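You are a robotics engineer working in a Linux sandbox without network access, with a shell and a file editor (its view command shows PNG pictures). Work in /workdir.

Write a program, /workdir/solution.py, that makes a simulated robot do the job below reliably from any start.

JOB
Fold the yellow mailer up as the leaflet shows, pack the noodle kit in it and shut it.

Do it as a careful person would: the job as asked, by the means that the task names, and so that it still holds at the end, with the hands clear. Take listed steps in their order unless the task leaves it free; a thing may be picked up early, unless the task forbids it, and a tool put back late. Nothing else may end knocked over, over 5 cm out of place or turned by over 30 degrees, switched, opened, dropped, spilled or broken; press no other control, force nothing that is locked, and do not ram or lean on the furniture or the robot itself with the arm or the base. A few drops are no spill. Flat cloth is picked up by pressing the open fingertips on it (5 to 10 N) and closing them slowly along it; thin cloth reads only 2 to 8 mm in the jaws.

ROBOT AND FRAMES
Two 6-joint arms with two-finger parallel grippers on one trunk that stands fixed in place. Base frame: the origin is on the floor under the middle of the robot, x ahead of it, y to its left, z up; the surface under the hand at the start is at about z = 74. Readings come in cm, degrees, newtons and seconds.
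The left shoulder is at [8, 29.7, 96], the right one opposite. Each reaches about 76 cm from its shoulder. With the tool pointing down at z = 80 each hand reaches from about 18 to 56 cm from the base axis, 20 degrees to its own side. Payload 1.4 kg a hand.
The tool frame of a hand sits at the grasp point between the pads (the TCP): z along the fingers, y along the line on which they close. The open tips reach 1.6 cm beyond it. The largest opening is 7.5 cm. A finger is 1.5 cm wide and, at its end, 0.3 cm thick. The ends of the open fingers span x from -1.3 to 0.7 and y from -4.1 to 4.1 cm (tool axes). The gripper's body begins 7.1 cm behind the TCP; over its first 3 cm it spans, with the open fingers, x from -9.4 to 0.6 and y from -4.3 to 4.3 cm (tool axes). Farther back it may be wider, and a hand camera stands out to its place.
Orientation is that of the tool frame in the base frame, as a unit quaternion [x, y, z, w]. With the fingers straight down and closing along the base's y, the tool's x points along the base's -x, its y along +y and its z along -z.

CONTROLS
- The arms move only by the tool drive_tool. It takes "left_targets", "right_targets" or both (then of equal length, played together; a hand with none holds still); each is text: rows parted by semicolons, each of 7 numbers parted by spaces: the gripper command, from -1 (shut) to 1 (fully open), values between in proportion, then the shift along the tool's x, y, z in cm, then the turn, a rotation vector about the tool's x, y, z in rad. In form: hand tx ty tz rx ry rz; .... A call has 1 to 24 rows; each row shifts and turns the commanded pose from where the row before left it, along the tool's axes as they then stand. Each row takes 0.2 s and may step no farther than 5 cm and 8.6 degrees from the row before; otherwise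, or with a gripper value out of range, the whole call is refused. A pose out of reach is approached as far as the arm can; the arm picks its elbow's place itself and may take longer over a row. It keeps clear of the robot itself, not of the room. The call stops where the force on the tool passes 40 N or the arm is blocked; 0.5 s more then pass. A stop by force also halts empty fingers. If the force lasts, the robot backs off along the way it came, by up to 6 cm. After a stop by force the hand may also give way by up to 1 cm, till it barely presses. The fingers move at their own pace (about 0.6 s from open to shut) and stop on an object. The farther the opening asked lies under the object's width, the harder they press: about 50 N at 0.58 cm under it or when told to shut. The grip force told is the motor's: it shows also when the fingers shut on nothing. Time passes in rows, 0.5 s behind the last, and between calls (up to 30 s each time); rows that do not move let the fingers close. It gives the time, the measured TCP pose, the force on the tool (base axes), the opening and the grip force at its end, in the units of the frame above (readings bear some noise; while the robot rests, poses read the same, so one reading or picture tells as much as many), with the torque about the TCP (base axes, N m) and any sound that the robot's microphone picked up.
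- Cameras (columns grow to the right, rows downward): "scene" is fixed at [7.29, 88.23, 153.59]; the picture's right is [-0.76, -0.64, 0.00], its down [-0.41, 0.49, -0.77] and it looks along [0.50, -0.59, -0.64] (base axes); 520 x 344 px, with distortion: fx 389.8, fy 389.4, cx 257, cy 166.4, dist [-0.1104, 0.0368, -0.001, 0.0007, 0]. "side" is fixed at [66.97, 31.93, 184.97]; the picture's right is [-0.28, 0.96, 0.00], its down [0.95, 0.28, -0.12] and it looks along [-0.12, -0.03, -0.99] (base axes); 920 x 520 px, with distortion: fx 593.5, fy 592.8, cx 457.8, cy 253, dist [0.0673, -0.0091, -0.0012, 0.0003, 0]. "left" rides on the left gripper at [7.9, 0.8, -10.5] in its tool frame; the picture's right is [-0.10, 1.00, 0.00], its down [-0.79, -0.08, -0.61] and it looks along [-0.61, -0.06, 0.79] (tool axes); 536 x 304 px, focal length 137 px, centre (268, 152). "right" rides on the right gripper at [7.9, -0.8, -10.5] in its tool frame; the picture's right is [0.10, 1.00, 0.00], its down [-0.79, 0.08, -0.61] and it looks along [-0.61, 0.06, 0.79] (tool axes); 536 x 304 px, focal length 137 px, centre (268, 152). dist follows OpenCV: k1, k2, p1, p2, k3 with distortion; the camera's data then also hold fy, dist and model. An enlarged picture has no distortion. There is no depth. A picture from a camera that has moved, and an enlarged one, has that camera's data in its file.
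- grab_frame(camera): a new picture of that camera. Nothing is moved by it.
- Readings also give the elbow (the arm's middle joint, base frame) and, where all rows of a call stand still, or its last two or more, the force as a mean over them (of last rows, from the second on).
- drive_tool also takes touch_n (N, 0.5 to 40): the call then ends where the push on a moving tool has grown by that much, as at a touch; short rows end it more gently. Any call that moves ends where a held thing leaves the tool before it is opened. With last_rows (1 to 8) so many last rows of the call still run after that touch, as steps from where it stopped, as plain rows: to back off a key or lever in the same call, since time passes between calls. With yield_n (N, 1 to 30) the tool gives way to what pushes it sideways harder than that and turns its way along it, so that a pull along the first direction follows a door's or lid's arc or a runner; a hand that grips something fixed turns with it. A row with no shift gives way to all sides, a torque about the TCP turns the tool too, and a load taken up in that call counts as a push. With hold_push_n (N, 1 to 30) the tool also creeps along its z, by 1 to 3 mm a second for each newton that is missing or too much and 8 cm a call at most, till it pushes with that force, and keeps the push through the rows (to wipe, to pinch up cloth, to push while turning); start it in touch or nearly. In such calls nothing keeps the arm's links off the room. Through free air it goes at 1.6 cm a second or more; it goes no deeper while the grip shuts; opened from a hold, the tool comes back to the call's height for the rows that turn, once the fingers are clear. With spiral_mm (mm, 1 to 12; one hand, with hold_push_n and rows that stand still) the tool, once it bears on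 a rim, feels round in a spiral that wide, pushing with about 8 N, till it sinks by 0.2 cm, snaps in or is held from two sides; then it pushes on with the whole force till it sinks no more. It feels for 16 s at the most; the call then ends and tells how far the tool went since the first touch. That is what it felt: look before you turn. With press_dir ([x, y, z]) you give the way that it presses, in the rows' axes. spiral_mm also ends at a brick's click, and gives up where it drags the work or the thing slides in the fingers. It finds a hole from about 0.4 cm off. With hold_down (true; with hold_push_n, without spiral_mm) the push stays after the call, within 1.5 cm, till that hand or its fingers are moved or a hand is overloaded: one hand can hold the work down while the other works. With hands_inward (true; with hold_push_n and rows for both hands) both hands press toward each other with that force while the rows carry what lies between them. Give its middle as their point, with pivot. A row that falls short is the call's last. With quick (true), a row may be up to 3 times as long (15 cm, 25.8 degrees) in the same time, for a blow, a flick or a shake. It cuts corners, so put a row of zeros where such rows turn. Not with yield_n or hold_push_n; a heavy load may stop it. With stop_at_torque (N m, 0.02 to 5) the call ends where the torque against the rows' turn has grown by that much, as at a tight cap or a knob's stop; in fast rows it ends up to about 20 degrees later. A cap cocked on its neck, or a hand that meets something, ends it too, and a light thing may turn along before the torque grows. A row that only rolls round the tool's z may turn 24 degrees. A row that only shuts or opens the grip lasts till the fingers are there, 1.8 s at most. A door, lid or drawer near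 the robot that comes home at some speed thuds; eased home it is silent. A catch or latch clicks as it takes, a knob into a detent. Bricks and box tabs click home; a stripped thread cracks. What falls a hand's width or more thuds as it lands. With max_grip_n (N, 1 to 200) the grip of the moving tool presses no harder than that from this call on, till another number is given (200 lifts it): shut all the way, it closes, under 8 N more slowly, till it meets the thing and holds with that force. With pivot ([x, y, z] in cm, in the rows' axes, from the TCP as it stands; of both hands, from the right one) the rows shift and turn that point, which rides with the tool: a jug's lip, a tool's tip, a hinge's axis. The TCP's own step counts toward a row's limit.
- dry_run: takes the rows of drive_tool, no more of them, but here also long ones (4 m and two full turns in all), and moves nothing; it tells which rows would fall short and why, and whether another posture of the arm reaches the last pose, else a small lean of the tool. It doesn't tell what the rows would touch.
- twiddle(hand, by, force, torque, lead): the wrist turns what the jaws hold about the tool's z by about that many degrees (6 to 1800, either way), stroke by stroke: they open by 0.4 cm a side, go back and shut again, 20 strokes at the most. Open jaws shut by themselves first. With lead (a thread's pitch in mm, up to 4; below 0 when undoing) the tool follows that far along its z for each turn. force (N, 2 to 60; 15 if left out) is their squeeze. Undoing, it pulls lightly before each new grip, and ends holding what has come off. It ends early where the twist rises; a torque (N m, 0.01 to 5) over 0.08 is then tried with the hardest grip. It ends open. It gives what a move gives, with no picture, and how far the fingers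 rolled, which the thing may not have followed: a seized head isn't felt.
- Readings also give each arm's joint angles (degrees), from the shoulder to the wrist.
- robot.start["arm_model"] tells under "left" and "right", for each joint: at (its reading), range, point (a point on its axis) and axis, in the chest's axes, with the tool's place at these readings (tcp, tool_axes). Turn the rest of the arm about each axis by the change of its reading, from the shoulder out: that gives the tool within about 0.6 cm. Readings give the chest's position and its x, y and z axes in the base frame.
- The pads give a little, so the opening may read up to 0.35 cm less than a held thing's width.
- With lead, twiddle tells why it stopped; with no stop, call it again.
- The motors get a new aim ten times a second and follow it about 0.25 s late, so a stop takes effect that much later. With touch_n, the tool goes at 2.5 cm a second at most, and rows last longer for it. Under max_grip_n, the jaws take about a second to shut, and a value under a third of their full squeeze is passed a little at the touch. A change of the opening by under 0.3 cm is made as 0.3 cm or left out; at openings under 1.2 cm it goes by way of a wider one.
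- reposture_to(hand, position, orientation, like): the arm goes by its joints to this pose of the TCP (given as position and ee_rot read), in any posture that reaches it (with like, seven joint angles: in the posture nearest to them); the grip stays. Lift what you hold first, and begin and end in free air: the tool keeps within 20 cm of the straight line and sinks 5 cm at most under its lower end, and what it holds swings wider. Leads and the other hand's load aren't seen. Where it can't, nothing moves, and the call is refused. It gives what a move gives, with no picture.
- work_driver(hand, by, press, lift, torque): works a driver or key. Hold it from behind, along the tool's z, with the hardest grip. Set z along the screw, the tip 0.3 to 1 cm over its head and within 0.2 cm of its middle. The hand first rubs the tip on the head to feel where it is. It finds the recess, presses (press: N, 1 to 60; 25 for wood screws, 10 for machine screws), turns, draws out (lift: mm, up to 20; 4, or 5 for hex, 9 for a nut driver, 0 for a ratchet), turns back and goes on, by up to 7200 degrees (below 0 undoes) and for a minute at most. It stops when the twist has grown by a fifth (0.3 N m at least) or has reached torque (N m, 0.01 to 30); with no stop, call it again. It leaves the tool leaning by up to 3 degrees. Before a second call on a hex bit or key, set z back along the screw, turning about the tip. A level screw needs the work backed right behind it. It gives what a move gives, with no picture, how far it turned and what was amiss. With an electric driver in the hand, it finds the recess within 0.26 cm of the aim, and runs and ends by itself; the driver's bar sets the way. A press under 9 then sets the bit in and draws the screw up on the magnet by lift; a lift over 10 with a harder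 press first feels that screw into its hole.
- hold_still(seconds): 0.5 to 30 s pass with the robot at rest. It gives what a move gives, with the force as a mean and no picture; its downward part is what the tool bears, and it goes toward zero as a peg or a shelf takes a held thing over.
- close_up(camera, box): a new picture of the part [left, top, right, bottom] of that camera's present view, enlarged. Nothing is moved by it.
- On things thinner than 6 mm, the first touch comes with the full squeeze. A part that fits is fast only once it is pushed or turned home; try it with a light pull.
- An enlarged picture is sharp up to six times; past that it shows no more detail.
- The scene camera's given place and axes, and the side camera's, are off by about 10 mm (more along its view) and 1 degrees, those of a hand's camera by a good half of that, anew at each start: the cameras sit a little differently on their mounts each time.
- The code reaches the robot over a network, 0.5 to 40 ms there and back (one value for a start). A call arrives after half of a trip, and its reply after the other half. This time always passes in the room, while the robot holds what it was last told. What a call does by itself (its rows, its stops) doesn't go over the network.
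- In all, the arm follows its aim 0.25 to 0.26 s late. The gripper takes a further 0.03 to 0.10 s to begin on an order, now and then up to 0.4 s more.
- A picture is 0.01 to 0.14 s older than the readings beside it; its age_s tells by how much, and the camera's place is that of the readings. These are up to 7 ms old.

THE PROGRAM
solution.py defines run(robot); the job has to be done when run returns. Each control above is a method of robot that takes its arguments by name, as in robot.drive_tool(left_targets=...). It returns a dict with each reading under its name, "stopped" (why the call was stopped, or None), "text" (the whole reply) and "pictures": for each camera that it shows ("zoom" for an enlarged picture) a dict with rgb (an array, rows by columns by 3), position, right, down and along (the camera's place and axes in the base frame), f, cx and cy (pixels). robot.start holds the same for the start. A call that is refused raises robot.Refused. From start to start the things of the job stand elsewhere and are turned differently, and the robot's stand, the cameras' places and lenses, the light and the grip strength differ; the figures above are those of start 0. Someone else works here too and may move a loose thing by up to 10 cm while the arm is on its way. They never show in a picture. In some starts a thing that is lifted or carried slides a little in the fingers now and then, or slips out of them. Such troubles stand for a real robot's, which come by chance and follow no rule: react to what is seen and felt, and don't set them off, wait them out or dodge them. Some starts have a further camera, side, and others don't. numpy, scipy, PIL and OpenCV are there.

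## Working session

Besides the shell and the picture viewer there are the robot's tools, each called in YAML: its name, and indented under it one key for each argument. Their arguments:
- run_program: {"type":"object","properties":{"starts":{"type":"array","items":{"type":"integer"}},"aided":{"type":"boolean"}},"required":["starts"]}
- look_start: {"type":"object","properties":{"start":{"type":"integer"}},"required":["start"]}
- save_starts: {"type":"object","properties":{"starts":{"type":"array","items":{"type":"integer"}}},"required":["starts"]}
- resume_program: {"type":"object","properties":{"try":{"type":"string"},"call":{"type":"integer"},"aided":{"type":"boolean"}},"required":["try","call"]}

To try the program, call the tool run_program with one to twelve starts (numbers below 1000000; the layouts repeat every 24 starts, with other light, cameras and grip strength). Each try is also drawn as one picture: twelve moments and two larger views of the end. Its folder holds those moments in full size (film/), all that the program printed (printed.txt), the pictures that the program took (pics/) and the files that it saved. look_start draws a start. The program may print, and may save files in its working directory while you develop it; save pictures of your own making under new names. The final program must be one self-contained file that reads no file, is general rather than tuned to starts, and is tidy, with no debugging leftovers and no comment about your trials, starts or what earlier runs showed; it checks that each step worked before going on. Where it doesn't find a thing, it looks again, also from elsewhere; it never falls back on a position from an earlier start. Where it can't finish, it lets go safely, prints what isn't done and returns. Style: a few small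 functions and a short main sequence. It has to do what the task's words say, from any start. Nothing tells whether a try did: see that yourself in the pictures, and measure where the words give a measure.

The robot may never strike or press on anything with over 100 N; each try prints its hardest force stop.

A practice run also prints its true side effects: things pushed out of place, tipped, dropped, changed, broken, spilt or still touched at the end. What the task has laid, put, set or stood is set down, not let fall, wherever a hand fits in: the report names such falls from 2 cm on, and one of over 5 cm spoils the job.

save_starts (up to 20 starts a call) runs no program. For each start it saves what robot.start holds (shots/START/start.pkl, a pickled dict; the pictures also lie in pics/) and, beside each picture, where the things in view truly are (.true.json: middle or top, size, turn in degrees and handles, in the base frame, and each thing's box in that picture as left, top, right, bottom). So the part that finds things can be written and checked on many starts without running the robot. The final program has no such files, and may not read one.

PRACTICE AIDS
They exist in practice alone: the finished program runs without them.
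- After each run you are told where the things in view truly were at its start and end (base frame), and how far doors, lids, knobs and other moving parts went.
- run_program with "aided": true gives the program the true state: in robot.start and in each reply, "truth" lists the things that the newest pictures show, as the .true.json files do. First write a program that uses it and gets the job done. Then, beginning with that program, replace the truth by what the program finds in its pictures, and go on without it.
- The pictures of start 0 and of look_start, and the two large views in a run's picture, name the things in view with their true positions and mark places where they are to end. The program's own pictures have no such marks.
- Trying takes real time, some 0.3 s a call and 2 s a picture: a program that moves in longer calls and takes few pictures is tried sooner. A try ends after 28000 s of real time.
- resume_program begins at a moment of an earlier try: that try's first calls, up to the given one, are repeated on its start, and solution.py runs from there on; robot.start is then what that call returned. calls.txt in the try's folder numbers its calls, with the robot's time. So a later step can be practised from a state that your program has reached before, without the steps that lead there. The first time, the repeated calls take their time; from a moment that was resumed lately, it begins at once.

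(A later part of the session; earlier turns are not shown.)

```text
truly, at the start (base frame, cm): yellow mailer middle [43.5, 24.5, 74.1], turned 21.0 degrees; noodle kit middle [43.0, -21.6, 75.9], turned -56.0 degrees; yellow mailer inside top [43.4, 24.9, 74.2], turned 21.0 degrees; yellow mailer left back ear middle [27.7, 28.8, 74.1], turned to 0.0 degrees (shut 90.0, open 0.0); yellow mailer left outer wall middle [30.7, 19.7, 74.1], turned to -0.0 degrees (shut 90.0, open 0.0); yellow mailer left wall top middle [27.6, 18.5, 74.1], turned to -0.0 degrees (shut 90.0, open 0.0); yellow mailer left inner wall middle [24.5, 17.4, 74.1], turned to -0.0 degrees (shut 90.0, open 0.0); yellow mailer back wall middle [40.1, 33.6, 74.1], turned to -0.0 degrees (shut 90.0, open 0.0); yellow mailer left lid wing middle [25.3, 38.5, 74.1], turned to 0.0 degrees (shut 90.0, open 0.0); yellow mailer left front ear middle [34.4, 10.9, 74.1], turned to -0.0 degrees (shut 90.0, open 0.0); yellow mailer lid middle [36.7, 42.6, 74.1], turned to 0.0 degrees (shut 90.0, open 0.0); yellow mailer front wall middle [46.9, 15.5, 74.1], turned to 0.0 degrees (shut 90.0, open 0.0); yellow mailer right back ear middle [52.6, 38.1, 74.1], turned to 0.0 degrees (shut 90.0, open 0.0); yellow mailer right outer wall middle [56.3, 29.3, 74.1], turned to 0.0 degrees (shut 90.0, open 0.0); yellow mailer tuck flap middle [33.4, 51.3, 74.1], turned to -0.0 degrees (shut 90.0, open 0.0); yellow mailer right lid wing middle [48.0, 47.1, 74.1], turned to 0.0 degrees (shut 90.0, open 0.0)
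truly, at the end (base frame, cm): yellow mailer middle [43.6, 0.5, 74.1], turned -90.0 degrees; noodle kit middle [42.9, -0.1, 76.1], turned 90.0 degrees; yellow mailer inside top [44.0, 0.5, 74.2], turned -90.0 degrees; yellow mailer left wall top middle [43.6, 10.8, 80.3], turned to 87.1 degrees (shut 90.0, open 0.0); yellow mailer right wall top middle [43.5, -9.9, 80.3], turned to 87.5 degrees (shut 90.0, open 0.0); yellow mailer left outer wall middle [43.6, 11.1, 77.2], turned to 89.6 degrees (shut 90.0, open 0.0); yellow mailer left lid wing middle [43.5, 10.2, 77.7], turned to 91.2 degrees (shut 90.0, open 0.0); yellow mailer left inner wall middle [43.6, 10.6, 77.3], turned to 92.2 degrees (shut 90.0, open 0.0); yellow mailer left back ear middle [47.2, 10.8, 77.0], turned to 89.6 degrees (shut 90.0, open 0.0); yellow mailer right outer wall middle [43.5, -10.1, 77.2], turned to 89.6 degrees (shut 90.0, open 0.0); yellow mailer right lid wing middle [43.4, -9.2, 77.7], turned to 91.3 degrees (shut 90.0, open 0.0); yellow mailer right inner wall middle [43.5, -9.6, 77.3], turned to 91.8 degrees (shut 90.0, open 0.0); yellow mailer left front ear middle [39.9, 10.9, 77.1], turned to 89.6 degrees (shut 90.0, open 0.0); yellow mailer right back ear middle [47.1, -9.9, 77.0], turned to 89.6 degrees (shut 90.0, open 0.0); yellow mailer right front ear middle [39.8, -9.9, 77.1], turned to 89.6 degrees (shut 90.0, open 0.0); yellow mailer lid middle [43.6, 0.5, 80.1], turned to 91.4 degrees (shut 90.0, open 0.0)
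truly, parts that move: yellow mailer left back ear turns from 90 (shut) to 0 (open) degrees: 0 at the start, -19.8 to 152.6 on the way, 89.6 at the end; yellow mailer left outer wall turns from 90 (shut) to 0 (open) degrees: -0 at the start, -0 to 90.4 on the way, 89.6 at the end; yellow mailer left wall top turns from 90 (shut) to 0 (open) degrees: -0 at the start, -0.1 to 103.4 on the way, 87.1 at the end; yellow mailer left inner wall turns from 90 (shut) to 0 (open) degrees: -0 at the start, -0.1 to 106.4 on the way, 92.2 at the end; yellow mailer back wall turns from 90 (shut) to 0 (open) degrees: -0 at the start, -0 to 146.4 on the way, 90.4 at the end; yellow mailer left lid wing turns from 90 (shut) to 0 (open) degrees: 0 at the start, -17.2 to 153.7 on the way, 91.2 at the end; yellow mailer left front ear turns from 90 (shut) to 0 (open) degrees: -0 at the start, -10.1 to 151.4 on the way, 89.6 at the end; yellow mailer lid turns from 90 (shut) to 0 (open) degrees: 0 at the start, -8.7 to 91.5 on the way, 91.4 at the end
The noodle kit is packed and the mailer is shut.

start 86: the program ran to its end; ended at 1321 s after 646 calls; force stops 0; side effects: none; picture: runs/159_start86/film.png
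truly, at the start (base frame, cm): yellow mailer middle [46.1, 30.4, 74.1], turned -142.0 degrees; noodle kit middle [44.3, -13.4, 75.9], turned -52.0 degrees; yellow mailer inside top [46.4, 30.1, 74.2], turned -142.0 degrees; yellow mailer right front ear middle [29.8, 29.8, 74.1], turned to -0.0 degrees (shut 90.0, open 0.0); yellow mailer right wall top middle [32.6, 20.0, 74.1], turned to 0.0 degrees (shut 90.0, open 0.0); yellow mailer right outer wall middle [35.3, 22.0, 74.1], turned to 0.0 degrees (shut 90.0, open 0.0); yellow mailer right inner wall middle [30.0, 18.0, 74.1], turned to 0.0 degrees (shut 90.0, open 0.0); yellow mailer right back ear middle [41.4, 14.7, 74.1], turned to 0.0 degrees (shut 90.0, open 0.0); yellow mailer right lid wing middle [48.5, 7.6, 74.1], turned to 0.0 degrees (shut 90.0, open 0.0); yellow mailer front wall middle [40.2, 38.1, 74.1], turned to 0.0 degrees (shut 90.0, open 0.0); yellow mailer back wall middle [52.1, 22.7, 74.1], turned to -0.0 degrees (shut 90.0, open 0.0); yellow mailer left front ear middle [50.8, 46.1, 74.1], turned to -0.0 degrees (shut 90.0, open 0.0); yellow mailer lid middle [57.9, 15.2, 74.1], turned to 0.0 degrees (shut 90.0, open 0.0); yellow mailer left outer wall middle [57.0, 38.8, 74.1], turned to 0.0 degrees (shut 90.0, open 0.0); yellow mailer left back ear middle [62.5, 31.0, 74.1], turned to 0.0 degrees (shut 90.0, open 0.0); yellow mailer tuck flap middle [63.6, 7.8, 74.1], turned to -0.0 degrees (shut 90.0, open 0.0)
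truly, at the end (base frame, cm): yellow mailer middle [42.8, 0.1, 74.1], turned -89.0 degrees; noodle kit middle [42.2, -0.2, 76.1], turned 92.0 degrees; yellow mailer inside top [43.2, 0.1, 74.2], turned -89.0 degrees; yellow mailer left wall top middle [42.6, 10.5, 80.3], turned to 87.3 degrees (shut 90.0, open 0.0); yellow mailer right wall top middle [42.9, -10.2, 80.3], turned to 88.6 degrees (shut 90.0, open 0.0); yellow mailer left outer wall middle [42.6, 10.7, 77.2], turned to 89.6 degrees (shut 90.0, open 0.0); yellow mailer left back ear middle [46.2, 10.5, 77.0], turned to 89.6 degrees (shut 90.0, open 0.0); yellow mailer left lid wing middle [42.5, 9.8, 77.7], turned to 90.8 degrees (shut 90.0, open 0.0); yellow mailer right outer wall middle [42.9, -10.5, 77.2], turned to 89.6 degrees (shut 90.0, open 0.0); yellow mailer left inner wall middle [42.6, 10.2, 77.3], turned to 92.0 degrees (shut 90.0, open 0.0); yellow mailer right lid wing middle [42.8, -9.6, 77.7], turned to 90.8 degrees (shut 90.0, open 0.0); yellow mailer right inner wall middle [42.9, -10.0, 77.3], turned to 90.7 degrees (shut 90.0, open 0.0); yellow mailer right back ear middle [46.5, -10.2, 77.0], turned to 89.6 degrees (shut 90.0, open 0.0); yellow mailer left front ear middle [38.9, 10.4, 77.1], turned to 89.6 degrees (shut 90.0, open 0.0); yellow mailer right front ear middle [39.2, -10.3, 77.1], turned to 89.6 degrees (shut 90.0, open 0.0); yellow mailer lid middle [42.8, 0.1, 80.1], turned to 91.5 degrees (shut 90.0, open 0.0)
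truly, parts that move: yellow mailer right front ear turns from 90 (shut) to 0 (open) degrees: -0 at the start, -9.3 to 152.3 on the way, 89.6 at the end; yellow mailer right wall top turns from 90 (shut) to 0 (open) degrees: 0 at the start, -0.1 to 103.3 on the way, 88.6 at the end; yellow mailer right outer wall turns from 90 (shut) to 0 (open) degrees: 0 at the start, 0 to 90.4 on the way, 89.6 at the end; yellow mailer right inner wall turns from 90 (shut) to 0 (open) degrees: 0 at the start, -0.2 to 110.1 on the way, 90.7 at the end; yellow mailer right back ear turns from 90 (shut) to 0 (open) degrees: 0 at the start, -25.7 to 153.8 on the way, 89.6 at the end; yellow mailer right lid wing turns from 90 (shut) to 0 (open) degrees: 0 at the start, -17.1 to 153.1 on the way, 90.8 at the end; yellow mailer front wall turns from 90 (shut) to 0 (open) degrees: 0 at the start, 0 to 142.5 on the way, 89.4 at the end; yellow mailer back wall turns from 90 (shut) to 0 (open) degrees: -0 at the start, -0 to 148.4 on the way, 90.3 at the end
The noodle kit is packed and the mailer is shut.

start 87: the program ran to its end; ended at 1273 s after 613 calls; force stops 0; side effects: none; picture: runs/159_start87/film.png
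truly, at the start (base frame, cm): yellow mailer middle [38.1, 33.1, 74.1], turned -91.0 degrees; noodle kit middle [50.4, 0.4, 75.9], turned 103.0 degrees; yellow mailer inside top [38.5, 33.1, 74.2], turned -91.0 degrees; yellow mailer front wall middle [28.4, 33.2, 74.1], turned to 0.0 degrees (shut 90.0, open 0.0); yellow mailer left front ear middle [28.6, 46.5, 74.1], turned to -0.0 degrees (shut 90.0, open 0.0); yellow mailer left outer wall middle [38.2, 46.8, 74.1], turned to 0.0 degrees (shut 90.0, open 0.0); yellow mailer right front ear middle [28.4, 19.9, 74.1], turned to -0.0 degrees (shut 90.0, open 0.0); yellow mailer back wall middle [47.8, 33.0, 74.1], turned to -0.0 degrees (shut 90.0, open 0.0); yellow mailer right outer wall middle [37.9, 19.4, 74.1], turned to 0.0 degrees (shut 90.0, open 0.0); yellow mailer left wall top middle [38.2, 50.1, 74.1], turned to 0.0 degrees (shut 90.0, open 0.0); yellow mailer right wall top middle [37.9, 16.0, 74.1], turned to 0.0 degrees (shut 90.0, open 0.0); yellow mailer left inner wall middle [38.3, 53.4, 74.1], turned to 0.0 degrees (shut 90.0, open 0.0); yellow mailer left back ear middle [47.7, 46.3, 74.1], turned to 0.0 degrees (shut 90.0, open 0.0); yellow mailer right back ear middle [47.5, 19.7, 74.1], turned to 0.0 degrees (shut 90.0, open 0.0); yellow mailer right inner wall middle [37.9, 12.8, 74.1], turned to 0.0 degrees (shut 90.0, open 0.0); yellow mailer lid middle [57.4, 32.9, 74.1], turned to 0.0 degrees (shut 90.0, open 0.0)
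truly, at the end (base frame, cm): yellow mailer middle [43.7, 0.6, 74.1], turned -91.0 degrees; noodle kit middle [43.0, 0.3, 76.1], turned 91.0 degrees; yellow mailer inside top [44.1, 0.6, 74.2], turned -91.0 degrees; yellow mailer left wall top middle [43.8, 11.0, 80.3], turned to 87.0 degrees (shut 90.0, open 0.0); yellow mailer right wall top middle [43.6, -9.8, 80.3], turned to 87.9 degrees (shut 90.0, open 0.0); yellow mailer left outer wall middle [43.8, 11.2, 77.2], turned to 89.6 degrees (shut 90.0, open 0.0); yellow mailer left lid wing middle [43.7, 10.3, 77.7], turned to 91.3 degrees (shut 90.0, open 0.0); yellow mailer left inner wall middle [43.8, 10.7, 77.3], turned to 92.3 degrees (shut 90.0, open 0.0); yellow mailer left back ear middle [47.4, 11.0, 77.0], turned to 89.6 degrees (shut 90.0, open 0.0); yellow mailer right outer wall middle [43.6, -10.0, 77.2], turned to 89.6 degrees (shut 90.0, open 0.0); yellow mailer left front ear middle [40.1, 11.0, 77.1], turned to 89.6 degrees (shut 90.0, open 0.0); yellow mailer right lid wing middle [43.5, -9.1, 77.7], turned to 90.8 degrees (shut 90.0, open 0.0); yellow mailer right inner wall middle [43.6, -9.5, 77.3], turned to 91.5 degrees (shut 90.0, open 0.0); yellow mailer right back ear middle [47.2, -9.8, 77.0], turned to 89.6 degrees (shut 90.0, open 0.0); yellow mailer right front ear middle [39.9, -9.7, 77.1], turned to 89.6 degrees (shut 90.0, open 0.0); yellow mailer lid middle [43.8, 0.6, 80.1], turned to 91.4 degrees (shut 90.0, open 0.0)
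truly, parts that move: yellow mailer front wall turns from 90 (shut) to 0 (open) degrees: 0 at the start, 0 to 138.5 on the way, 89.4 at the end; yellow mailer left front ear turns from 90 (shut) to 0 (open) degrees: -0 at the start, -2.3 to 152 on the way, 89.6 at the end; yellow mailer left outer wall turns from 90 (shut) to 0 (open) degrees: 0 at the start, 0 to 90.4 on the way, 89.6 at the end; yellow mailer right front ear turns from 90 (shut) to 0 (open) degrees: -0 at the start, -2.3 to 151.9 on the way, 89.6 at the end; yellow mailer back wall turns from 90 (shut) to 0 (open) degrees: -0 at the start, -0 to 148.5 on the way, 90.4 at the end; yellow mailer right outer wall turns from 90 (shut) to 0 (open) degrees: 0 at the start, 0 to 90.4 on the way, 89.6 at the end; yellow mailer left wall top turns from 90 (shut) to 0 (open) degrees: 0 at the start, -0.4 to 103.9 on the way, 87 at the end; yellow mailer right wall top turns from 90 (shut) to 0 (open) degrees: 0 at the start, 0 to 103.8 on the way, 87.9 at the end
The noodle kit is packed and the mailer is shut.

start 88: the program ran to its end; ended at 1110 s after 531 calls; force stops 0; side effects: none; picture: runs/159_start88/film.png
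truly, at the start (base frame, cm): yellow mailer middle [40.9, 16.6, 74.1], turned -71.0 degrees; noodle kit middle [43.7, -33.7, 75.9], turned 136.0 degrees; yellow mailer inside top [41.3, 16.8, 74.2], turned -71.0 degrees; yellow mailer left front ear middle [27.5, 26.0, 74.1], turned to -0.0 degrees (shut 90.0, open 0.0); yellow mailer front wall middle [31.8, 13.4, 74.1], turned to 0.0 degrees (shut 90.0, open 0.0); yellow mailer left outer wall middle [36.4, 29.5, 74.1], turned to 0.0 degrees (shut 90.0, open 0.0); yellow mailer left wall top middle [35.3, 32.7, 74.1], turned to 0.0 degrees (shut 90.0, open 0.0); yellow mailer left inner wall middle [34.2, 35.8, 74.1], turned to 0.0 degrees (shut 90.0, open 0.0); yellow mailer left back ear middle [45.5, 32.3, 74.1], turned to 0.0 degrees (shut 90.0, open 0.0); yellow mailer back wall middle [50.1, 19.8, 74.1], turned to -0.0 degrees (shut 90.0, open 0.0); yellow mailer right front ear middle [36.4, 0.9, 74.1], turned to -0.0 degrees (shut 90.0, open 0.0); yellow mailer right outer wall middle [45.5, 3.7, 74.1], turned to 0.0 degrees (shut 90.0, open 0.0); yellow mailer right inner wall middle [47.7, -2.5, 74.1], turned to 0.0 degrees (shut 90.0, open 0.0); yellow mailer right wall top middle [46.6, 0.6, 74.1], turned to 0.0 degrees (shut 90.0, open 0.0); yellow mailer right back ear middle [54.4, 7.2, 74.1], turned to 0.0 degrees (shut 90.0, open 0.0); yellow mailer left lid wing middle [55.3, 34.5, 74.1], turned to 0.0 degrees (shut 90.0, open 0.0)
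truly, at the end (base frame, cm): yellow mailer middle [43.9, 1.5, 74.1], turned -87.0 degrees; noodle kit middle [43.0, 1.2, 76.1], turned -87.0 degrees; yellow mailer inside top [44.3, 1.5, 74.2], turned -87.0 degrees; yellow mailer left wall top middle [43.4, 11.8, 80.3], turned to 87.4 degrees (shut 90.0, open 0.0); yellow mailer right wall top middle [44.4, -8.9, 80.3], turned to 88.1 degrees (shut 90.0, open 0.0); yellow mailer left outer wall middle [43.4, 12.0, 77.2], turned to 89.6 degrees (shut 90.0, open 0.0); yellow mailer left lid wing middle [43.4, 11.1, 77.7], turned to 91.5 degrees (shut 90.0, open 0.0); yellow mailer left back ear middle [47.0, 12.0, 77.0], turned to 89.6 degrees (shut 90.0, open 0.0); yellow mailer left inner wall middle [43.4, 11.5, 77.3], turned to 92.0 degrees (shut 90.0, open 0.0); yellow mailer left front ear middle [39.7, 11.6, 77.1], turned to 89.6 degrees (shut 90.0, open 0.0); yellow mailer right outer wall middle [44.4, -9.1, 77.2], turned to 89.6 degrees (shut 90.0, open 0.0); yellow mailer right lid wing middle [44.3, -8.2, 77.7], turned to 91.3 degrees (shut 90.0, open 0.0); yellow mailer right inner wall middle [44.4, -8.6, 77.3], turned to 91.3 degrees (shut 90.0, open 0.0); yellow mailer right front ear middle [40.7, -9.1, 77.1], turned to 89.6 degrees (shut 90.0, open 0.0); yellow mailer right back ear middle [48.0, -8.7, 77.0], turned to 89.6 degrees (shut 90.0, open 0.0); yellow mailer lid middle [44.0, 1.5, 80.1], turned to 91.5 degrees (shut 90.0, open 0.0)
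truly, parts that move: yellow mailer left front ear turns from 90 (shut) to 0 (open) degrees: -0 at the start, -11.9 to 156 on the way, 89.6 at the end; yellow mailer front wall turns from 90 (shut) to 0 (open) degrees: 0 at the start, 0 to 143.8 on the way, 89.4 at the end; yellow mailer left outer wall turns from 90 (shut) to 0 (open) degrees: 0 at the start, 0 to 90.5 on the way, 89.6 at the end; yellow mailer left wall top turns from 90 (shut) to 0 (open) degrees: 0 at the start, 0 to 103.4 on the way, 87.4 at the end; yellow mailer left inner wall turns from 90 (shut) to 0 (open) degrees: 0 at the start, -0.1 to 110.8 on the way, 92 at the end; yellow mailer left back ear turns from 90 (shut) to 0 (open) degrees: 0 at the start, -25.3 to 155.9 on the way, 89.6 at the end; yellow mailer back wall turns from 90 (shut) to 0 (open) degrees: -0 at the start, -0 to 148.3 on the way, 90.4 at the end; yellow mailer right front ear turns from 90 (shut) to 0 (open) degrees: -0 at the start, -11.9 to 151.4 on the way, 89.6 at the end
The noodle kit is packed and the mailer is shut.
```

View /workdir/runs/159_start84/film.png

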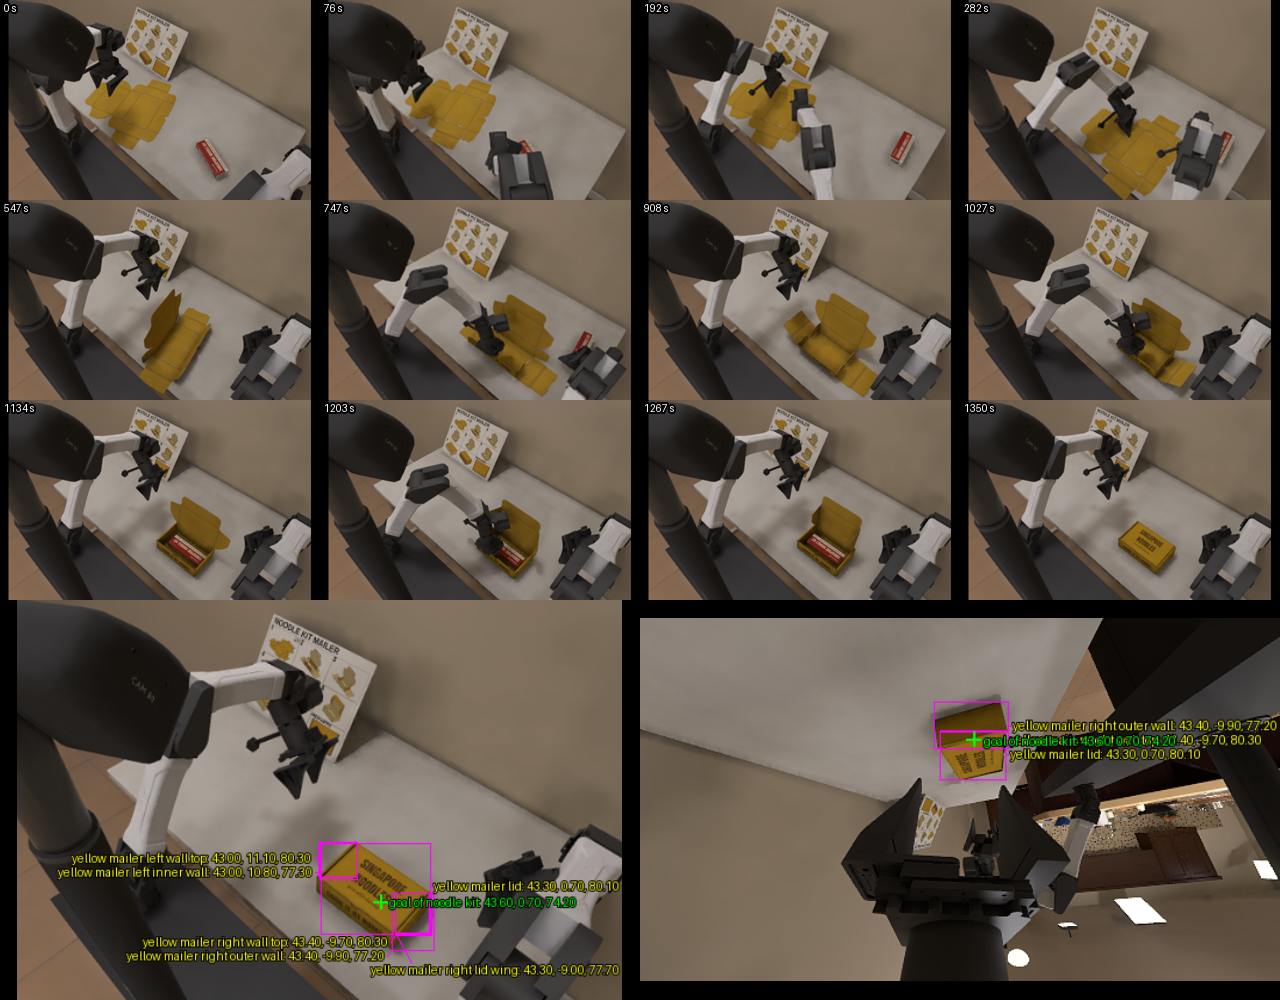

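run_program:
  starts: [89,90,91,92,93,94,95,96,97,98,99,100]

```text
start 89: the program ran to its end; ended at 1133 s after 535 calls; force stops 0; side effects: none; picture: runs/160_start89/film.png
truly, at the start (base frame, cm): yellow mailer middle [37.7, 4.2, 74.1], turned -75.0 degrees; noodle kit middle [39.2, -22.9, 76.0], turned 86.0 degrees; yellow mailer inside top [38.1, 4.3, 74.2], turned -75.0 degrees; yellow mailer left outer wall middle [34.1, 17.4, 74.1], turned to 0.0 degrees (shut 90.0, open 0.0); yellow mailer left front ear middle [25.0, 14.5, 74.1], turned to 0.0 degrees (shut 90.0, open 0.0); yellow mailer left wall top middle [33.2, 20.6, 74.1], turned to -0.0 degrees (shut 90.0, open 0.0); yellow mailer front wall middle [28.4, 1.6, 74.1], turned to 0.0 degrees (shut 90.0, open 0.0); yellow mailer left inner wall middle [32.4, 23.8, 74.1], turned to -0.0 degrees (shut 90.0, open 0.0); yellow mailer left back ear middle [43.4, 19.5, 74.1], turned to 0.0 degrees (shut 90.0, open 0.0); yellow mailer back wall middle [47.1, 6.7, 74.1], turned to -0.0 degrees (shut 90.0, open 0.0); yellow mailer right front ear middle [32.0, -11.2, 74.1], turned to 0.0 degrees (shut 90.0, open 0.0); yellow mailer right wall top middle [42.2, -12.2, 74.1], turned to -0.0 degrees (shut 90.0, open 0.0); yellow mailer right inner wall middle [43.1, -15.4, 74.1], turned to -0.0 degrees (shut 90.0, open 0.0); yellow mailer right outer wall middle [41.3, -9.0, 74.1], turned to 0.0 degrees (shut 90.0, open 0.0); yellow mailer left lid wing middle [53.4, 21.0, 74.1], turned to 0.0 degrees (shut 90.0, open 0.0); yellow mailer lid middle [56.3, 9.3, 74.1], turned to 0.0 degrees (shut 90.0, open 0.0)
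truly, at the end (base frame, cm): yellow mailer middle [43.6, -0.1, 74.1], turned -91.0 degrees; noodle kit middle [42.8, -0.4, 76.1], turned 89.0 degrees; yellow mailer inside top [44.0, -0.1, 74.2], turned -91.0 degrees; yellow mailer left wall top middle [43.8, 10.2, 80.3], turned to 87.8 degrees (shut 90.0, open 0.0); yellow mailer right wall top middle [43.3, -10.5, 80.3], turned to 87.3 degrees (shut 90.0, open 0.0); yellow mailer left outer wall middle [43.8, 10.5, 77.2], turned to 89.6 degrees (shut 90.0, open 0.0); yellow mailer left lid wing middle [43.7, 9.6, 77.7], turned to 91.2 degrees (shut 90.0, open 0.0); yellow mailer left inner wall middle [43.8, 10.0, 77.3], turned to 91.6 degrees (shut 90.0, open 0.0); yellow mailer right outer wall middle [43.3, -10.7, 77.2], turned to 89.6 degrees (shut 90.0, open 0.0); yellow mailer left back ear middle [47.4, 10.1, 77.0], turned to 89.6 degrees (shut 90.0, open 0.0); yellow mailer right lid wing middle [43.3, -9.8, 77.7], turned to 91.1 degrees (shut 90.0, open 0.0); yellow mailer left front ear middle [40.1, 10.3, 77.1], turned to 89.6 degrees (shut 90.0, open 0.0); yellow mailer right back ear middle [47.0, -10.6, 77.0], turned to 89.6 degrees (shut 90.0, open 0.0); yellow mailer right inner wall middle [43.3, -10.2, 77.3], turned to 92.1 degrees (shut 90.0, open 0.0); yellow mailer right front ear middle [39.7, -10.4, 77.1], turned to 89.6 degrees (shut 90.0, open 0.0); yellow mailer lid middle [43.6, -0.1, 80.1], turned to 91.5 degrees (shut 90.0, open 0.0)
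truly, parts that move: yellow mailer left outer wall turns from 90 (shut) to 0 (open) degrees: 0 at the start, 0 to 90.4 on the way, 89.6 at the end; yellow mailer left front ear turns from 90 (shut) to 0 (open) degrees: 0 at the start, -7.9 to 152.6 on the way, 89.6 at the end; yellow mailer left wall top turns from 90 (shut) to 0 (open) degrees: -0 at the start, -0 to 103.8 on the way, 87.8 at the end; yellow mailer front wall turns from 90 (shut) to 0 (open) degrees: 0 at the start, 0 to 141.8 on the way, 89.4 at the end; yellow mailer left inner wall turns from 90 (shut) to 0 (open) degrees: -0 at the start, -0 to 108.7 on the way, 91.6 at the end; yellow mailer left back ear turns from 90 (shut) to 0 (open) degrees: 0 at the start, -23.9 to 152 on the way, 89.6 at the end; yellow mailer back wall turns from 90 (shut) to 0 (open) degrees: -0 at the start, -0 to 147.8 on the way, 90.4 at the end; yellow mailer right front ear turns from 90 (shut) to 0 (open) degrees: 0 at the start, -7.9 to 152.2 on the way, 89.6 at the end
The noodle kit is packed and the mailer is shut.

start 90: the program ran to its end; ended at 1252 s after 609 calls; force stops 0; side effects: none; picture: runs/160_start90/film.png
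truly, at the start (base frame, cm): yellow mailer middle [41.1, 21.1, 74.1], turned -108.0 degrees; noodle kit middle [53.3, -15.8, 75.9], turned -18.0 degrees; yellow mailer inside top [41.5, 21.0, 74.2], turned -108.0 degrees; yellow mailer front wall middle [31.9, 24.0, 74.1], turned to 0.0 degrees (shut 90.0, open 0.0); yellow mailer right front ear middle [28.0, 11.3, 74.1], turned to -0.0 degrees (shut 90.0, open 0.0); yellow mailer right outer wall middle [37.0, 8.0, 74.1], turned to 0.0 degrees (shut 90.0, open 0.0); yellow mailer left front ear middle [36.0, 36.7, 74.1], turned to -0.0 degrees (shut 90.0, open 0.0); yellow mailer right wall top middle [35.9, 4.9, 74.1], turned to 0.0 degrees (shut 90.0, open 0.0); yellow mailer back wall middle [50.3, 18.2, 74.1], turned to -0.0 degrees (shut 90.0, open 0.0); yellow mailer left outer wall middle [45.2, 34.1, 74.1], turned to 0.0 degrees (shut 90.0, open 0.0); yellow mailer right inner wall middle [35.0, 1.7, 74.1], turned to 0.0 degrees (shut 90.0, open 0.0); yellow mailer right back ear middle [46.2, 5.5, 74.1], turned to 0.0 degrees (shut 90.0, open 0.0); yellow mailer left wall top middle [46.2, 37.3, 74.1], turned to 0.0 degrees (shut 90.0, open 0.0); yellow mailer left back ear middle [54.2, 30.9, 74.1], turned to 0.0 degrees (shut 90.0, open 0.0); yellow mailer left inner wall middle [47.2, 40.5, 74.1], turned to 0.0 degrees (shut 90.0, open 0.0); yellow mailer lid middle [59.5, 15.3, 74.1], turned to 0.0 degrees (shut 90.0, open 0.0)
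truly, at the end (base frame, cm): yellow mailer middle [42.8, 0.2, 74.1], turned -88.0 degrees; noodle kit middle [41.8, 0.4, 76.1], turned 91.0 degrees; yellow mailer inside top [43.2, 0.2, 74.2], turned -88.0 degrees; yellow mailer left wall top middle [42.6, 10.6, 80.3], turned to 86.8 degrees (shut 90.0, open 0.0); yellow mailer right wall top middle [43.1, -10.2, 80.3], turned to 88.0 degrees (shut 90.0, open 0.0); yellow mailer left outer wall middle [42.6, 10.8, 77.2], turned to 89.6 degrees (shut 90.0, open 0.0); yellow mailer left back ear middle [46.2, 10.7, 77.0], turned to 89.6 degrees (shut 90.0, open 0.0); yellow mailer left lid wing middle [42.5, 9.9, 77.7], turned to 91.4 degrees (shut 90.0, open 0.0); yellow mailer right outer wall middle [43.1, -10.4, 77.2], turned to 89.6 degrees (shut 90.0, open 0.0); yellow mailer left inner wall middle [42.6, 10.3, 77.3], turned to 92.5 degrees (shut 90.0, open 0.0); yellow mailer right lid wing middle [43.0, -9.5, 77.7], turned to 90.7 degrees (shut 90.0, open 0.0); yellow mailer right inner wall middle [43.1, -9.9, 77.3], turned to 91.3 degrees (shut 90.0, open 0.0); yellow mailer right back ear middle [46.7, -10.1, 77.0], turned to 89.6 degrees (shut 90.0, open 0.0); yellow mailer left front ear middle [38.9, 10.5, 77.1], turned to 89.6 degrees (shut 90.0, open 0.0); yellow mailer right front ear middle [39.4, -10.2, 77.1], turned to 89.6 degrees (shut 90.0, open 0.0); yellow mailer lid middle [42.9, 0.2, 80.1], turned to 91.5 degrees (shut 90.0, open 0.0)
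truly, parts that move: yellow mailer front wall turns from 90 (shut) to 0 (open) degrees: 0 at the start, 0 to 139.8 on the way, 89.4 at the end; yellow mailer right front ear turns from 90 (shut) to 0 (open) degrees: -0 at the start, -4.4 to 151.9 on the way, 89.6 at the end; yellow mailer right outer wall turns from 90 (shut) to 0 (open) degrees: 0 at the start, 0 to 90.4 on the way, 89.6 at the end; yellow mailer left front ear turns from 90 (shut) to 0 (open) degrees: -0 at the start, -4.4 to 152.4 on the way, 89.6 at the end; yellow mailer right wall top turns from 90 (shut) to 0 (open) degrees: 0 at the start, -0.1 to 103.6 on the way, 88 at the end; yellow mailer back wall turns from 90 (shut) to 0 (open) degrees: -0 at the start, -0 to 149.6 on the way, 90.4 at the end; yellow mailer left outer wall turns from 90 (shut) to 0 (open) degrees: 0 at the start, -0.1 to 90.4 on the way, 89.6 at the end; yellow mailer right inner wall turns from 90 (shut) to 0 (open) degrees: 0 at the start, -0.1 to 114.4 on the way, 91.3 at the end
The noodle kit is packed and the mailer is shut.

start 91: the program ran to its end; ended at 1172 s after 559 calls; force stops 0; side effects: none; picture: runs/160_start91/film.png
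truly, at the start (base frame, cm): yellow mailer middle [42.7, 20.5, 74.1], turned -60.0 degrees; noodle kit middle [64.4, -8.4, 75.9], turned 161.0 degrees; yellow mailer inside top [43.0, 20.7, 74.2], turned -60.0 degrees; yellow mailer left outer wall middle [35.9, 32.5, 74.1], turned to 0.0 degrees (shut 90.0, open 0.0); yellow mailer left wall top middle [34.3, 35.4, 74.1], turned to 0.0 degrees (shut 90.0, open 0.0); yellow mailer left front ear middle [27.8, 27.4, 74.1], turned to -0.0 degrees (shut 90.0, open 0.0); yellow mailer left inner wall middle [32.6, 38.2, 74.1], turned to 0.0 degrees (shut 90.0, open 0.0); yellow mailer left back ear middle [44.4, 36.8, 74.1], turned to 0.0 degrees (shut 90.0, open 0.0); yellow mailer front wall middle [34.3, 15.8, 74.1], turned to 0.0 degrees (shut 90.0, open 0.0); yellow mailer back wall middle [51.1, 25.3, 74.1], turned to -0.0 degrees (shut 90.0, open 0.0); yellow mailer left lid wing middle [53.7, 40.7, 74.1], turned to 0.0 degrees (shut 90.0, open 0.0); yellow mailer lid middle [59.5, 30.1, 74.1], turned to 0.0 degrees (shut 90.0, open 0.0); yellow mailer right outer wall middle [49.4, 8.6, 74.1], turned to 0.0 degrees (shut 90.0, open 0.0); yellow mailer right front ear middle [40.9, 4.3, 74.1], turned to -0.0 degrees (shut 90.0, open 0.0); yellow mailer right back ear middle [57.5, 13.7, 74.1], turned to 0.0 degrees (shut 90.0, open 0.0); yellow mailer right wall top middle [51.1, 5.7, 74.1], turned to 0.0 degrees (shut 90.0, open 0.0)
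truly, at the end (base frame, cm): yellow mailer middle [43.1, 0.3, 74.1], turned -90.0 degrees; noodle kit middle [42.5, 0.6, 76.1], turned -89.0 degrees; yellow mailer inside top [43.5, 0.3, 74.2], turned -90.0 degrees; yellow mailer left wall top middle [43.1, 10.7, 80.3], turned to 86.9 degrees (shut 90.0, open 0.0); yellow mailer right wall top middle [43.0, -10.1, 80.3], turned to 87.3 degrees (shut 90.0, open 0.0); yellow mailer left outer wall middle [43.1, 10.9, 77.2], turned to 89.6 degrees (shut 90.0, open 0.0); yellow mailer left lid wing middle [43.0, 10.0, 77.7], turned to 91.1 degrees (shut 90.0, open 0.0); yellow mailer left inner wall middle [43.1, 10.4, 77.3], turned to 92.4 degrees (shut 90.0, open 0.0); yellow mailer left back ear middle [46.8, 10.7, 77.0], turned to 89.6 degrees (shut 90.0, open 0.0); yellow mailer right outer wall middle [43.0, -10.3, 77.2], turned to 89.6 degrees (shut 90.0, open 0.0); yellow mailer right lid wing middle [42.9, -9.4, 77.7], turned to 90.4 degrees (shut 90.0, open 0.0); yellow mailer right back ear middle [46.7, -10.1, 77.0], turned to 89.6 degrees (shut 90.0, open 0.0); yellow mailer right inner wall middle [43.0, -9.8, 77.3], turned to 92.1 degrees (shut 90.0, open 0.0); yellow mailer left front ear middle [39.5, 10.7, 77.1], turned to 89.6 degrees (shut 90.0, open 0.0); yellow mailer right front ear middle [39.4, -10.0, 77.1], turned to 89.6 degrees (shut 90.0, open 0.0); yellow mailer lid middle [43.2, 0.3, 80.1], turned to 91.4 degrees (shut 90.0, open 0.0)
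truly, parts that move: yellow mailer left outer wall turns from 90 (shut) to 0 (open) degrees: 0 at the start, 0 to 90.4 on the way, 89.6 at the end; yellow mailer left wall top turns from 90 (shut) to 0 (open) degrees: 0 at the start, 0 to 103.4 on the way, 86.9 at the end; yellow mailer left front ear turns from 90 (shut) to 0 (open) degrees: -0 at the start, -3.8 to 151.7 on the way, 89.6 at the end; yellow mailer left inner wall turns from 90 (shut) to 0 (open) degrees: 0 at the start, 0 to 110.7 on the way, 92.4 at the end; yellow mailer left back ear turns from 90 (shut) to 0 (open) degrees: 0 at the start, -27.7 to 158.5 on the way, 89.6 at the end; yellow mailer front wall turns from 90 (shut) to 0 (open) degrees: 0 at the start, -0.1 to 139.4 on the way, 89.4 at the end; yellow mailer back wall turns from 90 (shut) to 0 (open) degrees: -0 at the start, -0 to 150.1 on the way, 90.4 at the end; yellow mailer left lid wing turns from 90 (shut) to 0 (open) degrees: 0 at the start, -16.9 to 153.8 on the way, 91.1 at the end
The noodle kit is packed and the mailer is shut.

start 92: the program ran to its end; ended at 1180 s after 547 calls; force stops 0; side effects: none; picture: runs/160_start92/film.png
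truly, at the start (base frame, cm): yellow mailer middle [44.3, 9.9, 74.1], turned -27.0 degrees; noodle kit middle [41.8, -23.4, 75.9], turned -87.0 degrees; yellow mailer inside top [44.5, 10.2, 74.2], turned -27.0 degrees; yellow mailer left wall top middle [29.1, 17.6, 74.1], turned to -0.0 degrees (shut 90.0, open 0.0); yellow mailer left outer wall middle [32.1, 16.1, 74.1], turned to -0.0 degrees (shut 90.0, open 0.0); yellow mailer left inner wall middle [26.2, 19.0, 74.1], turned to -0.0 degrees (shut 90.0, open 0.0); yellow mailer left front ear middle [28.2, 7.4, 74.1], turned to -0.0 degrees (shut 90.0, open 0.0); yellow mailer left back ear middle [36.8, 24.4, 74.1], turned to 0.0 degrees (shut 90.0, open 0.0); yellow mailer front wall middle [40.0, 1.2, 74.1], turned to 0.0 degrees (shut 90.0, open 0.0); yellow mailer back wall middle [48.7, 18.5, 74.1], turned to -0.0 degrees (shut 90.0, open 0.0); yellow mailer left lid wing middle [42.3, 32.8, 74.1], turned to 0.0 degrees (shut 90.0, open 0.0); yellow mailer right front ear middle [51.9, -4.6, 74.1], turned to -0.0 degrees (shut 90.0, open 0.0); yellow mailer lid middle [53.0, 27.1, 74.1], turned to 0.0 degrees (shut 90.0, open 0.0); yellow mailer right outer wall middle [56.6, 3.7, 74.1], turned to 0.0 degrees (shut 90.0, open 0.0); yellow mailer right back ear middle [60.5, 12.4, 74.1], turned to 0.0 degrees (shut 90.0, open 0.0); yellow mailer right wall top middle [59.5, 2.2, 74.1], turned to 0.0 degrees (shut 90.0, open 0.0)
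truly, at the end (base frame, cm): yellow mailer middle [43.0, 0.4, 74.1], turned -89.0 degrees; noodle kit middle [42.3, 0.5, 76.1], turned -87.0 degrees; yellow mailer inside top [43.4, 0.4, 74.2], turned -89.0 degrees; yellow mailer left wall top middle [42.8, 10.7, 80.3], turned to 87.4 degrees (shut 90.0, open 0.0); yellow mailer right wall top middle [43.2, -10.0, 80.3], turned to 87.1 degrees (shut 90.0, open 0.0); yellow mailer left outer wall middle [42.8, 11.0, 77.2], turned to 89.6 degrees (shut 90.0, open 0.0); yellow mailer left lid wing middle [42.7, 10.1, 77.7], turned to 90.2 degrees (shut 90.0, open 0.0); yellow mailer left back ear middle [46.4, 10.8, 77.0], turned to 89.6 degrees (shut 90.0, open 0.0); yellow mailer left inner wall middle [42.8, 10.5, 77.3], turned to 91.9 degrees (shut 90.0, open 0.0); yellow mailer right outer wall middle [43.2, -10.2, 77.2], turned to 89.6 degrees (shut 90.0, open 0.0); yellow mailer right lid wing middle [43.1, -9.4, 77.7], turned to 90.7 degrees (shut 90.0, open 0.0); yellow mailer left front ear middle [39.2, 10.7, 77.1], turned to 89.6 degrees (shut 90.0, open 0.0); yellow mailer right inner wall middle [43.2, -9.7, 77.3], turned to 92.2 degrees (shut 90.0, open 0.0); yellow mailer right back ear middle [46.8, -9.9, 77.0], turned to 89.6 degrees (shut 90.0, open 0.0); yellow mailer right front ear middle [39.5, -10.1, 77.1], turned to 89.6 degrees (shut 90.0, open 0.0); yellow mailer lid middle [43.1, 0.4, 80.1], turned to 91.5 degrees (shut 90.0, open 0.0)
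truly, parts that move: yellow mailer left wall top turns from 90 (shut) to 0 (open) degrees: -0 at the start, -0.1 to 104 on the way, 87.4 at the end; yellow mailer left outer wall turns from 90 (shut) to 0 (open) degrees: -0 at the start, -0 to 90.4 on the way, 89.6 at the end; yellow mailer left inner wall turns from 90 (shut) to 0 (open) degrees: -0 at the start, -0 to 106.8 on the way, 91.9 at the end; yellow mailer left front ear turns from 90 (shut) to 0 (open) degrees: -0 at the start, -13.6 to 151.7 on the way, 89.6 at the end; yellow mailer left back ear turns from 90 (shut) to 0 (open) degrees: 0 at the start, -24.8 to 150.6 on the way, 89.6 at the end; yellow mailer front wall turns from 90 (shut) to 0 (open) degrees: 0 at the start, 0 to 144.7 on the way, 89.4 at the end; yellow mailer back wall turns from 90 (shut) to 0 (open) degrees: -0 at the start, -0 to 148.1 on the way, 90.4 at the end; yellow mailer left lid wing turns from 90 (shut) to 0 (open) degrees: 0 at the start, -17.9 to 151.9 on the way, 90.2 at the end
The noodle kit is packed and the mailer is shut.

start 93: the program ran to its end; ended at 1193 s after 573 calls; force stops 0; side effects: none; picture: runs/160_start93/film.png
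truly, at the start (base frame, cm): yellow mailer middle [44.4, -7.2, 74.1], turned -38.0 degrees; noodle kit middle [38.6, -31.6, 75.9], turned 46.0 degrees; yellow mailer inside top [44.7, -6.9, 74.2], turned -38.0 degrees; yellow mailer left inner wall middle [28.4, 5.2, 74.1], turned to 0.0 degrees (shut 90.0, open 0.0); yellow mailer left wall top middle [31.0, 3.2, 74.1], turned to 0.0 degrees (shut 90.0, open 0.0); yellow mailer left outer wall middle [33.6, 1.1, 74.1], turned to 0.0 degrees (shut 90.0, open 0.0); yellow mailer left front ear middle [28.0, -6.6, 74.1], turned to -0.0 degrees (shut 90.0, open 0.0); yellow mailer left back ear middle [39.8, 8.5, 74.1], turned to 0.0 degrees (shut 90.0, open 0.0); yellow mailer front wall middle [38.5, -14.9, 74.1], turned to 0.0 degrees (shut 90.0, open 0.0); yellow mailer right front ear middle [49.1, -22.9, 74.1], turned to -0.0 degrees (shut 90.0, open 0.0); yellow mailer left lid wing middle [46.8, 15.6, 74.1], turned to 0.0 degrees (shut 90.0, open 0.0); yellow mailer back wall middle [50.4, 0.4, 74.1], turned to -0.0 degrees (shut 90.0, open 0.0); yellow mailer right outer wall middle [55.2, -15.6, 74.1], turned to 0.0 degrees (shut 90.0, open 0.0); yellow mailer right wall top middle [57.9, -17.7, 74.1], turned to 0.0 degrees (shut 90.0, open 0.0); yellow mailer lid middle [56.2, 8.0, 74.1], turned to 0.0 degrees (shut 90.0, open 0.0); yellow mailer right inner wall middle [60.5, -19.7, 74.1], turned to 0.0 degrees (shut 90.0, open 0.0)
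truly, at the end (base frame, cm): yellow mailer middle [43.2, 0.2, 74.1], turned -92.0 degrees; noodle kit middle [42.6, 0.1, 76.1], turned 89.0 degrees; yellow mailer inside top [43.6, 0.1, 74.2], turned -92.0 degrees; yellow mailer left wall top middle [43.5, 10.5, 80.3], turned to 87.4 degrees (shut 90.0, open 0.0); yellow mailer right wall top middle [42.9, -10.2, 80.3], turned to 87.2 degrees (shut 90.0, open 0.0); yellow mailer left outer wall middle [43.5, 10.8, 77.2], turned to 89.6 degrees (shut 90.0, open 0.0); yellow mailer left lid wing middle [43.4, 9.9, 77.7], turned to 91.3 degrees (shut 90.0, open 0.0); yellow mailer left inner wall middle [43.5, 10.2, 77.3], turned to 91.9 degrees (shut 90.0, open 0.0); yellow mailer right outer wall middle [42.9, -10.4, 77.2], turned to 89.6 degrees (shut 90.0, open 0.0); yellow mailer left back ear middle [47.1, 10.4, 77.0], turned to 89.6 degrees (shut 90.0, open 0.0); yellow mailer right lid wing middle [42.8, -9.5, 77.7], turned to 90.8 degrees (shut 90.0, open 0.0); yellow mailer right back ear middle [46.5, -10.3, 77.0], turned to 89.6 degrees (shut 90.0, open 0.0); yellow mailer right inner wall middle [42.9, -9.9, 77.3], turned to 92.1 degrees (shut 90.0, open 0.0); yellow mailer left front ear middle [39.9, 10.6, 77.1], turned to 89.6 degrees (shut 90.0, open 0.0); yellow mailer right front ear middle [39.2, -10.1, 77.1], turned to 89.6 degrees (shut 90.0, open 0.0); yellow mailer lid middle [43.3, 0.2, 80.1], turned to 91.5 degrees (shut 90.0, open 0.0)
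truly, parts that move: yellow mailer left inner wall turns from 90 (shut) to 0 (open) degrees: 0 at the start, 0 to 109.9 on the way, 91.9 at the end; yellow mailer left wall top turns from 90 (shut) to 0 (open) degrees: 0 at the start, 0 to 103.9 on the way, 87.4 at the end; yellow mailer left outer wall turns from 90 (shut) to 0 (open) degrees: 0 at the start, 0 to 90.4 on the way, 89.6 at the end; yellow mailer left front ear turns from 90 (shut) to 0 (open) degrees: -0 at the start, -12 to 151.8 on the way, 89.6 at the end; yellow mailer left back ear turns from 90 (shut) to 0 (open) degrees: 0 at the start, -27.9 to 153.3 on the way, 89.6 at the end; yellow mailer front wall turns from 90 (shut) to 0 (open) degrees: 0 at the start, 0 to 143.9 on the way, 89.4 at the end; yellow mailer right front ear turns from 90 (shut) to 0 (open) degrees: -0 at the start, -12 to 152.3 on the way, 89.6 at the end; yellow mailer left lid wing turns from 90 (shut) to 0 (open) degrees: 0 at the start, -17.4 to 153.8 on the way, 91.3 at the end
The noodle kit is packed and the mailer is shut.

start 94: the program ran to its end; ended at 1326 s after 635 calls; force stops 0; side effects: none; picture: runs/160_start94/film.png
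truly, at the start (base frame, cm): yellow mailer middle [35.2, 12.1, 74.1], turned -93.0 degrees; noodle kit middle [42.1, -12.8, 76.0], turned 96.0 degrees; yellow mailer inside top [35.6, 12.1, 74.2], turned -93.0 degrees; yellow mailer left outer wall middle [35.8, 25.8, 74.1], turned to 0.0 degrees (shut 90.0, open 0.0); yellow mailer left wall top middle [36.0, 29.1, 74.1], turned to 0.0 degrees (shut 90.0, open 0.0); yellow mailer left inner wall middle [36.2, 32.4, 74.1], turned to 0.0 degrees (shut 90.0, open 0.0); yellow mailer left front ear middle [26.3, 25.9, 74.1], turned to 0.0 degrees (shut 90.0, open 0.0); yellow mailer left back ear middle [45.4, 24.9, 74.1], turned to 0.0 degrees (shut 90.0, open 0.0); yellow mailer front wall middle [25.5, 12.6, 74.1], turned to 0.0 degrees (shut 90.0, open 0.0); yellow mailer back wall middle [44.9, 11.7, 74.1], turned to 0.0 degrees (shut 90.0, open 0.0); yellow mailer left lid wing middle [55.3, 23.3, 74.1], turned to 0.0 degrees (shut 90.0, open 0.0); yellow mailer lid middle [54.5, 11.2, 74.1], turned to 0.0 degrees (shut 90.0, open 0.0); yellow mailer right outer wall middle [34.5, -1.6, 74.1], turned to 0.0 degrees (shut 90.0, open 0.0); yellow mailer right front ear middle [25.0, -0.7, 74.1], turned to -0.0 degrees (shut 90.0, open 0.0); yellow mailer right back ear middle [44.1, -1.6, 74.1], turned to -0.0 degrees (shut 90.0, open 0.0); yellow mailer right wall top middle [34.4, -4.9, 74.1], turned to -0.0 degrees (shut 90.0, open 0.0)
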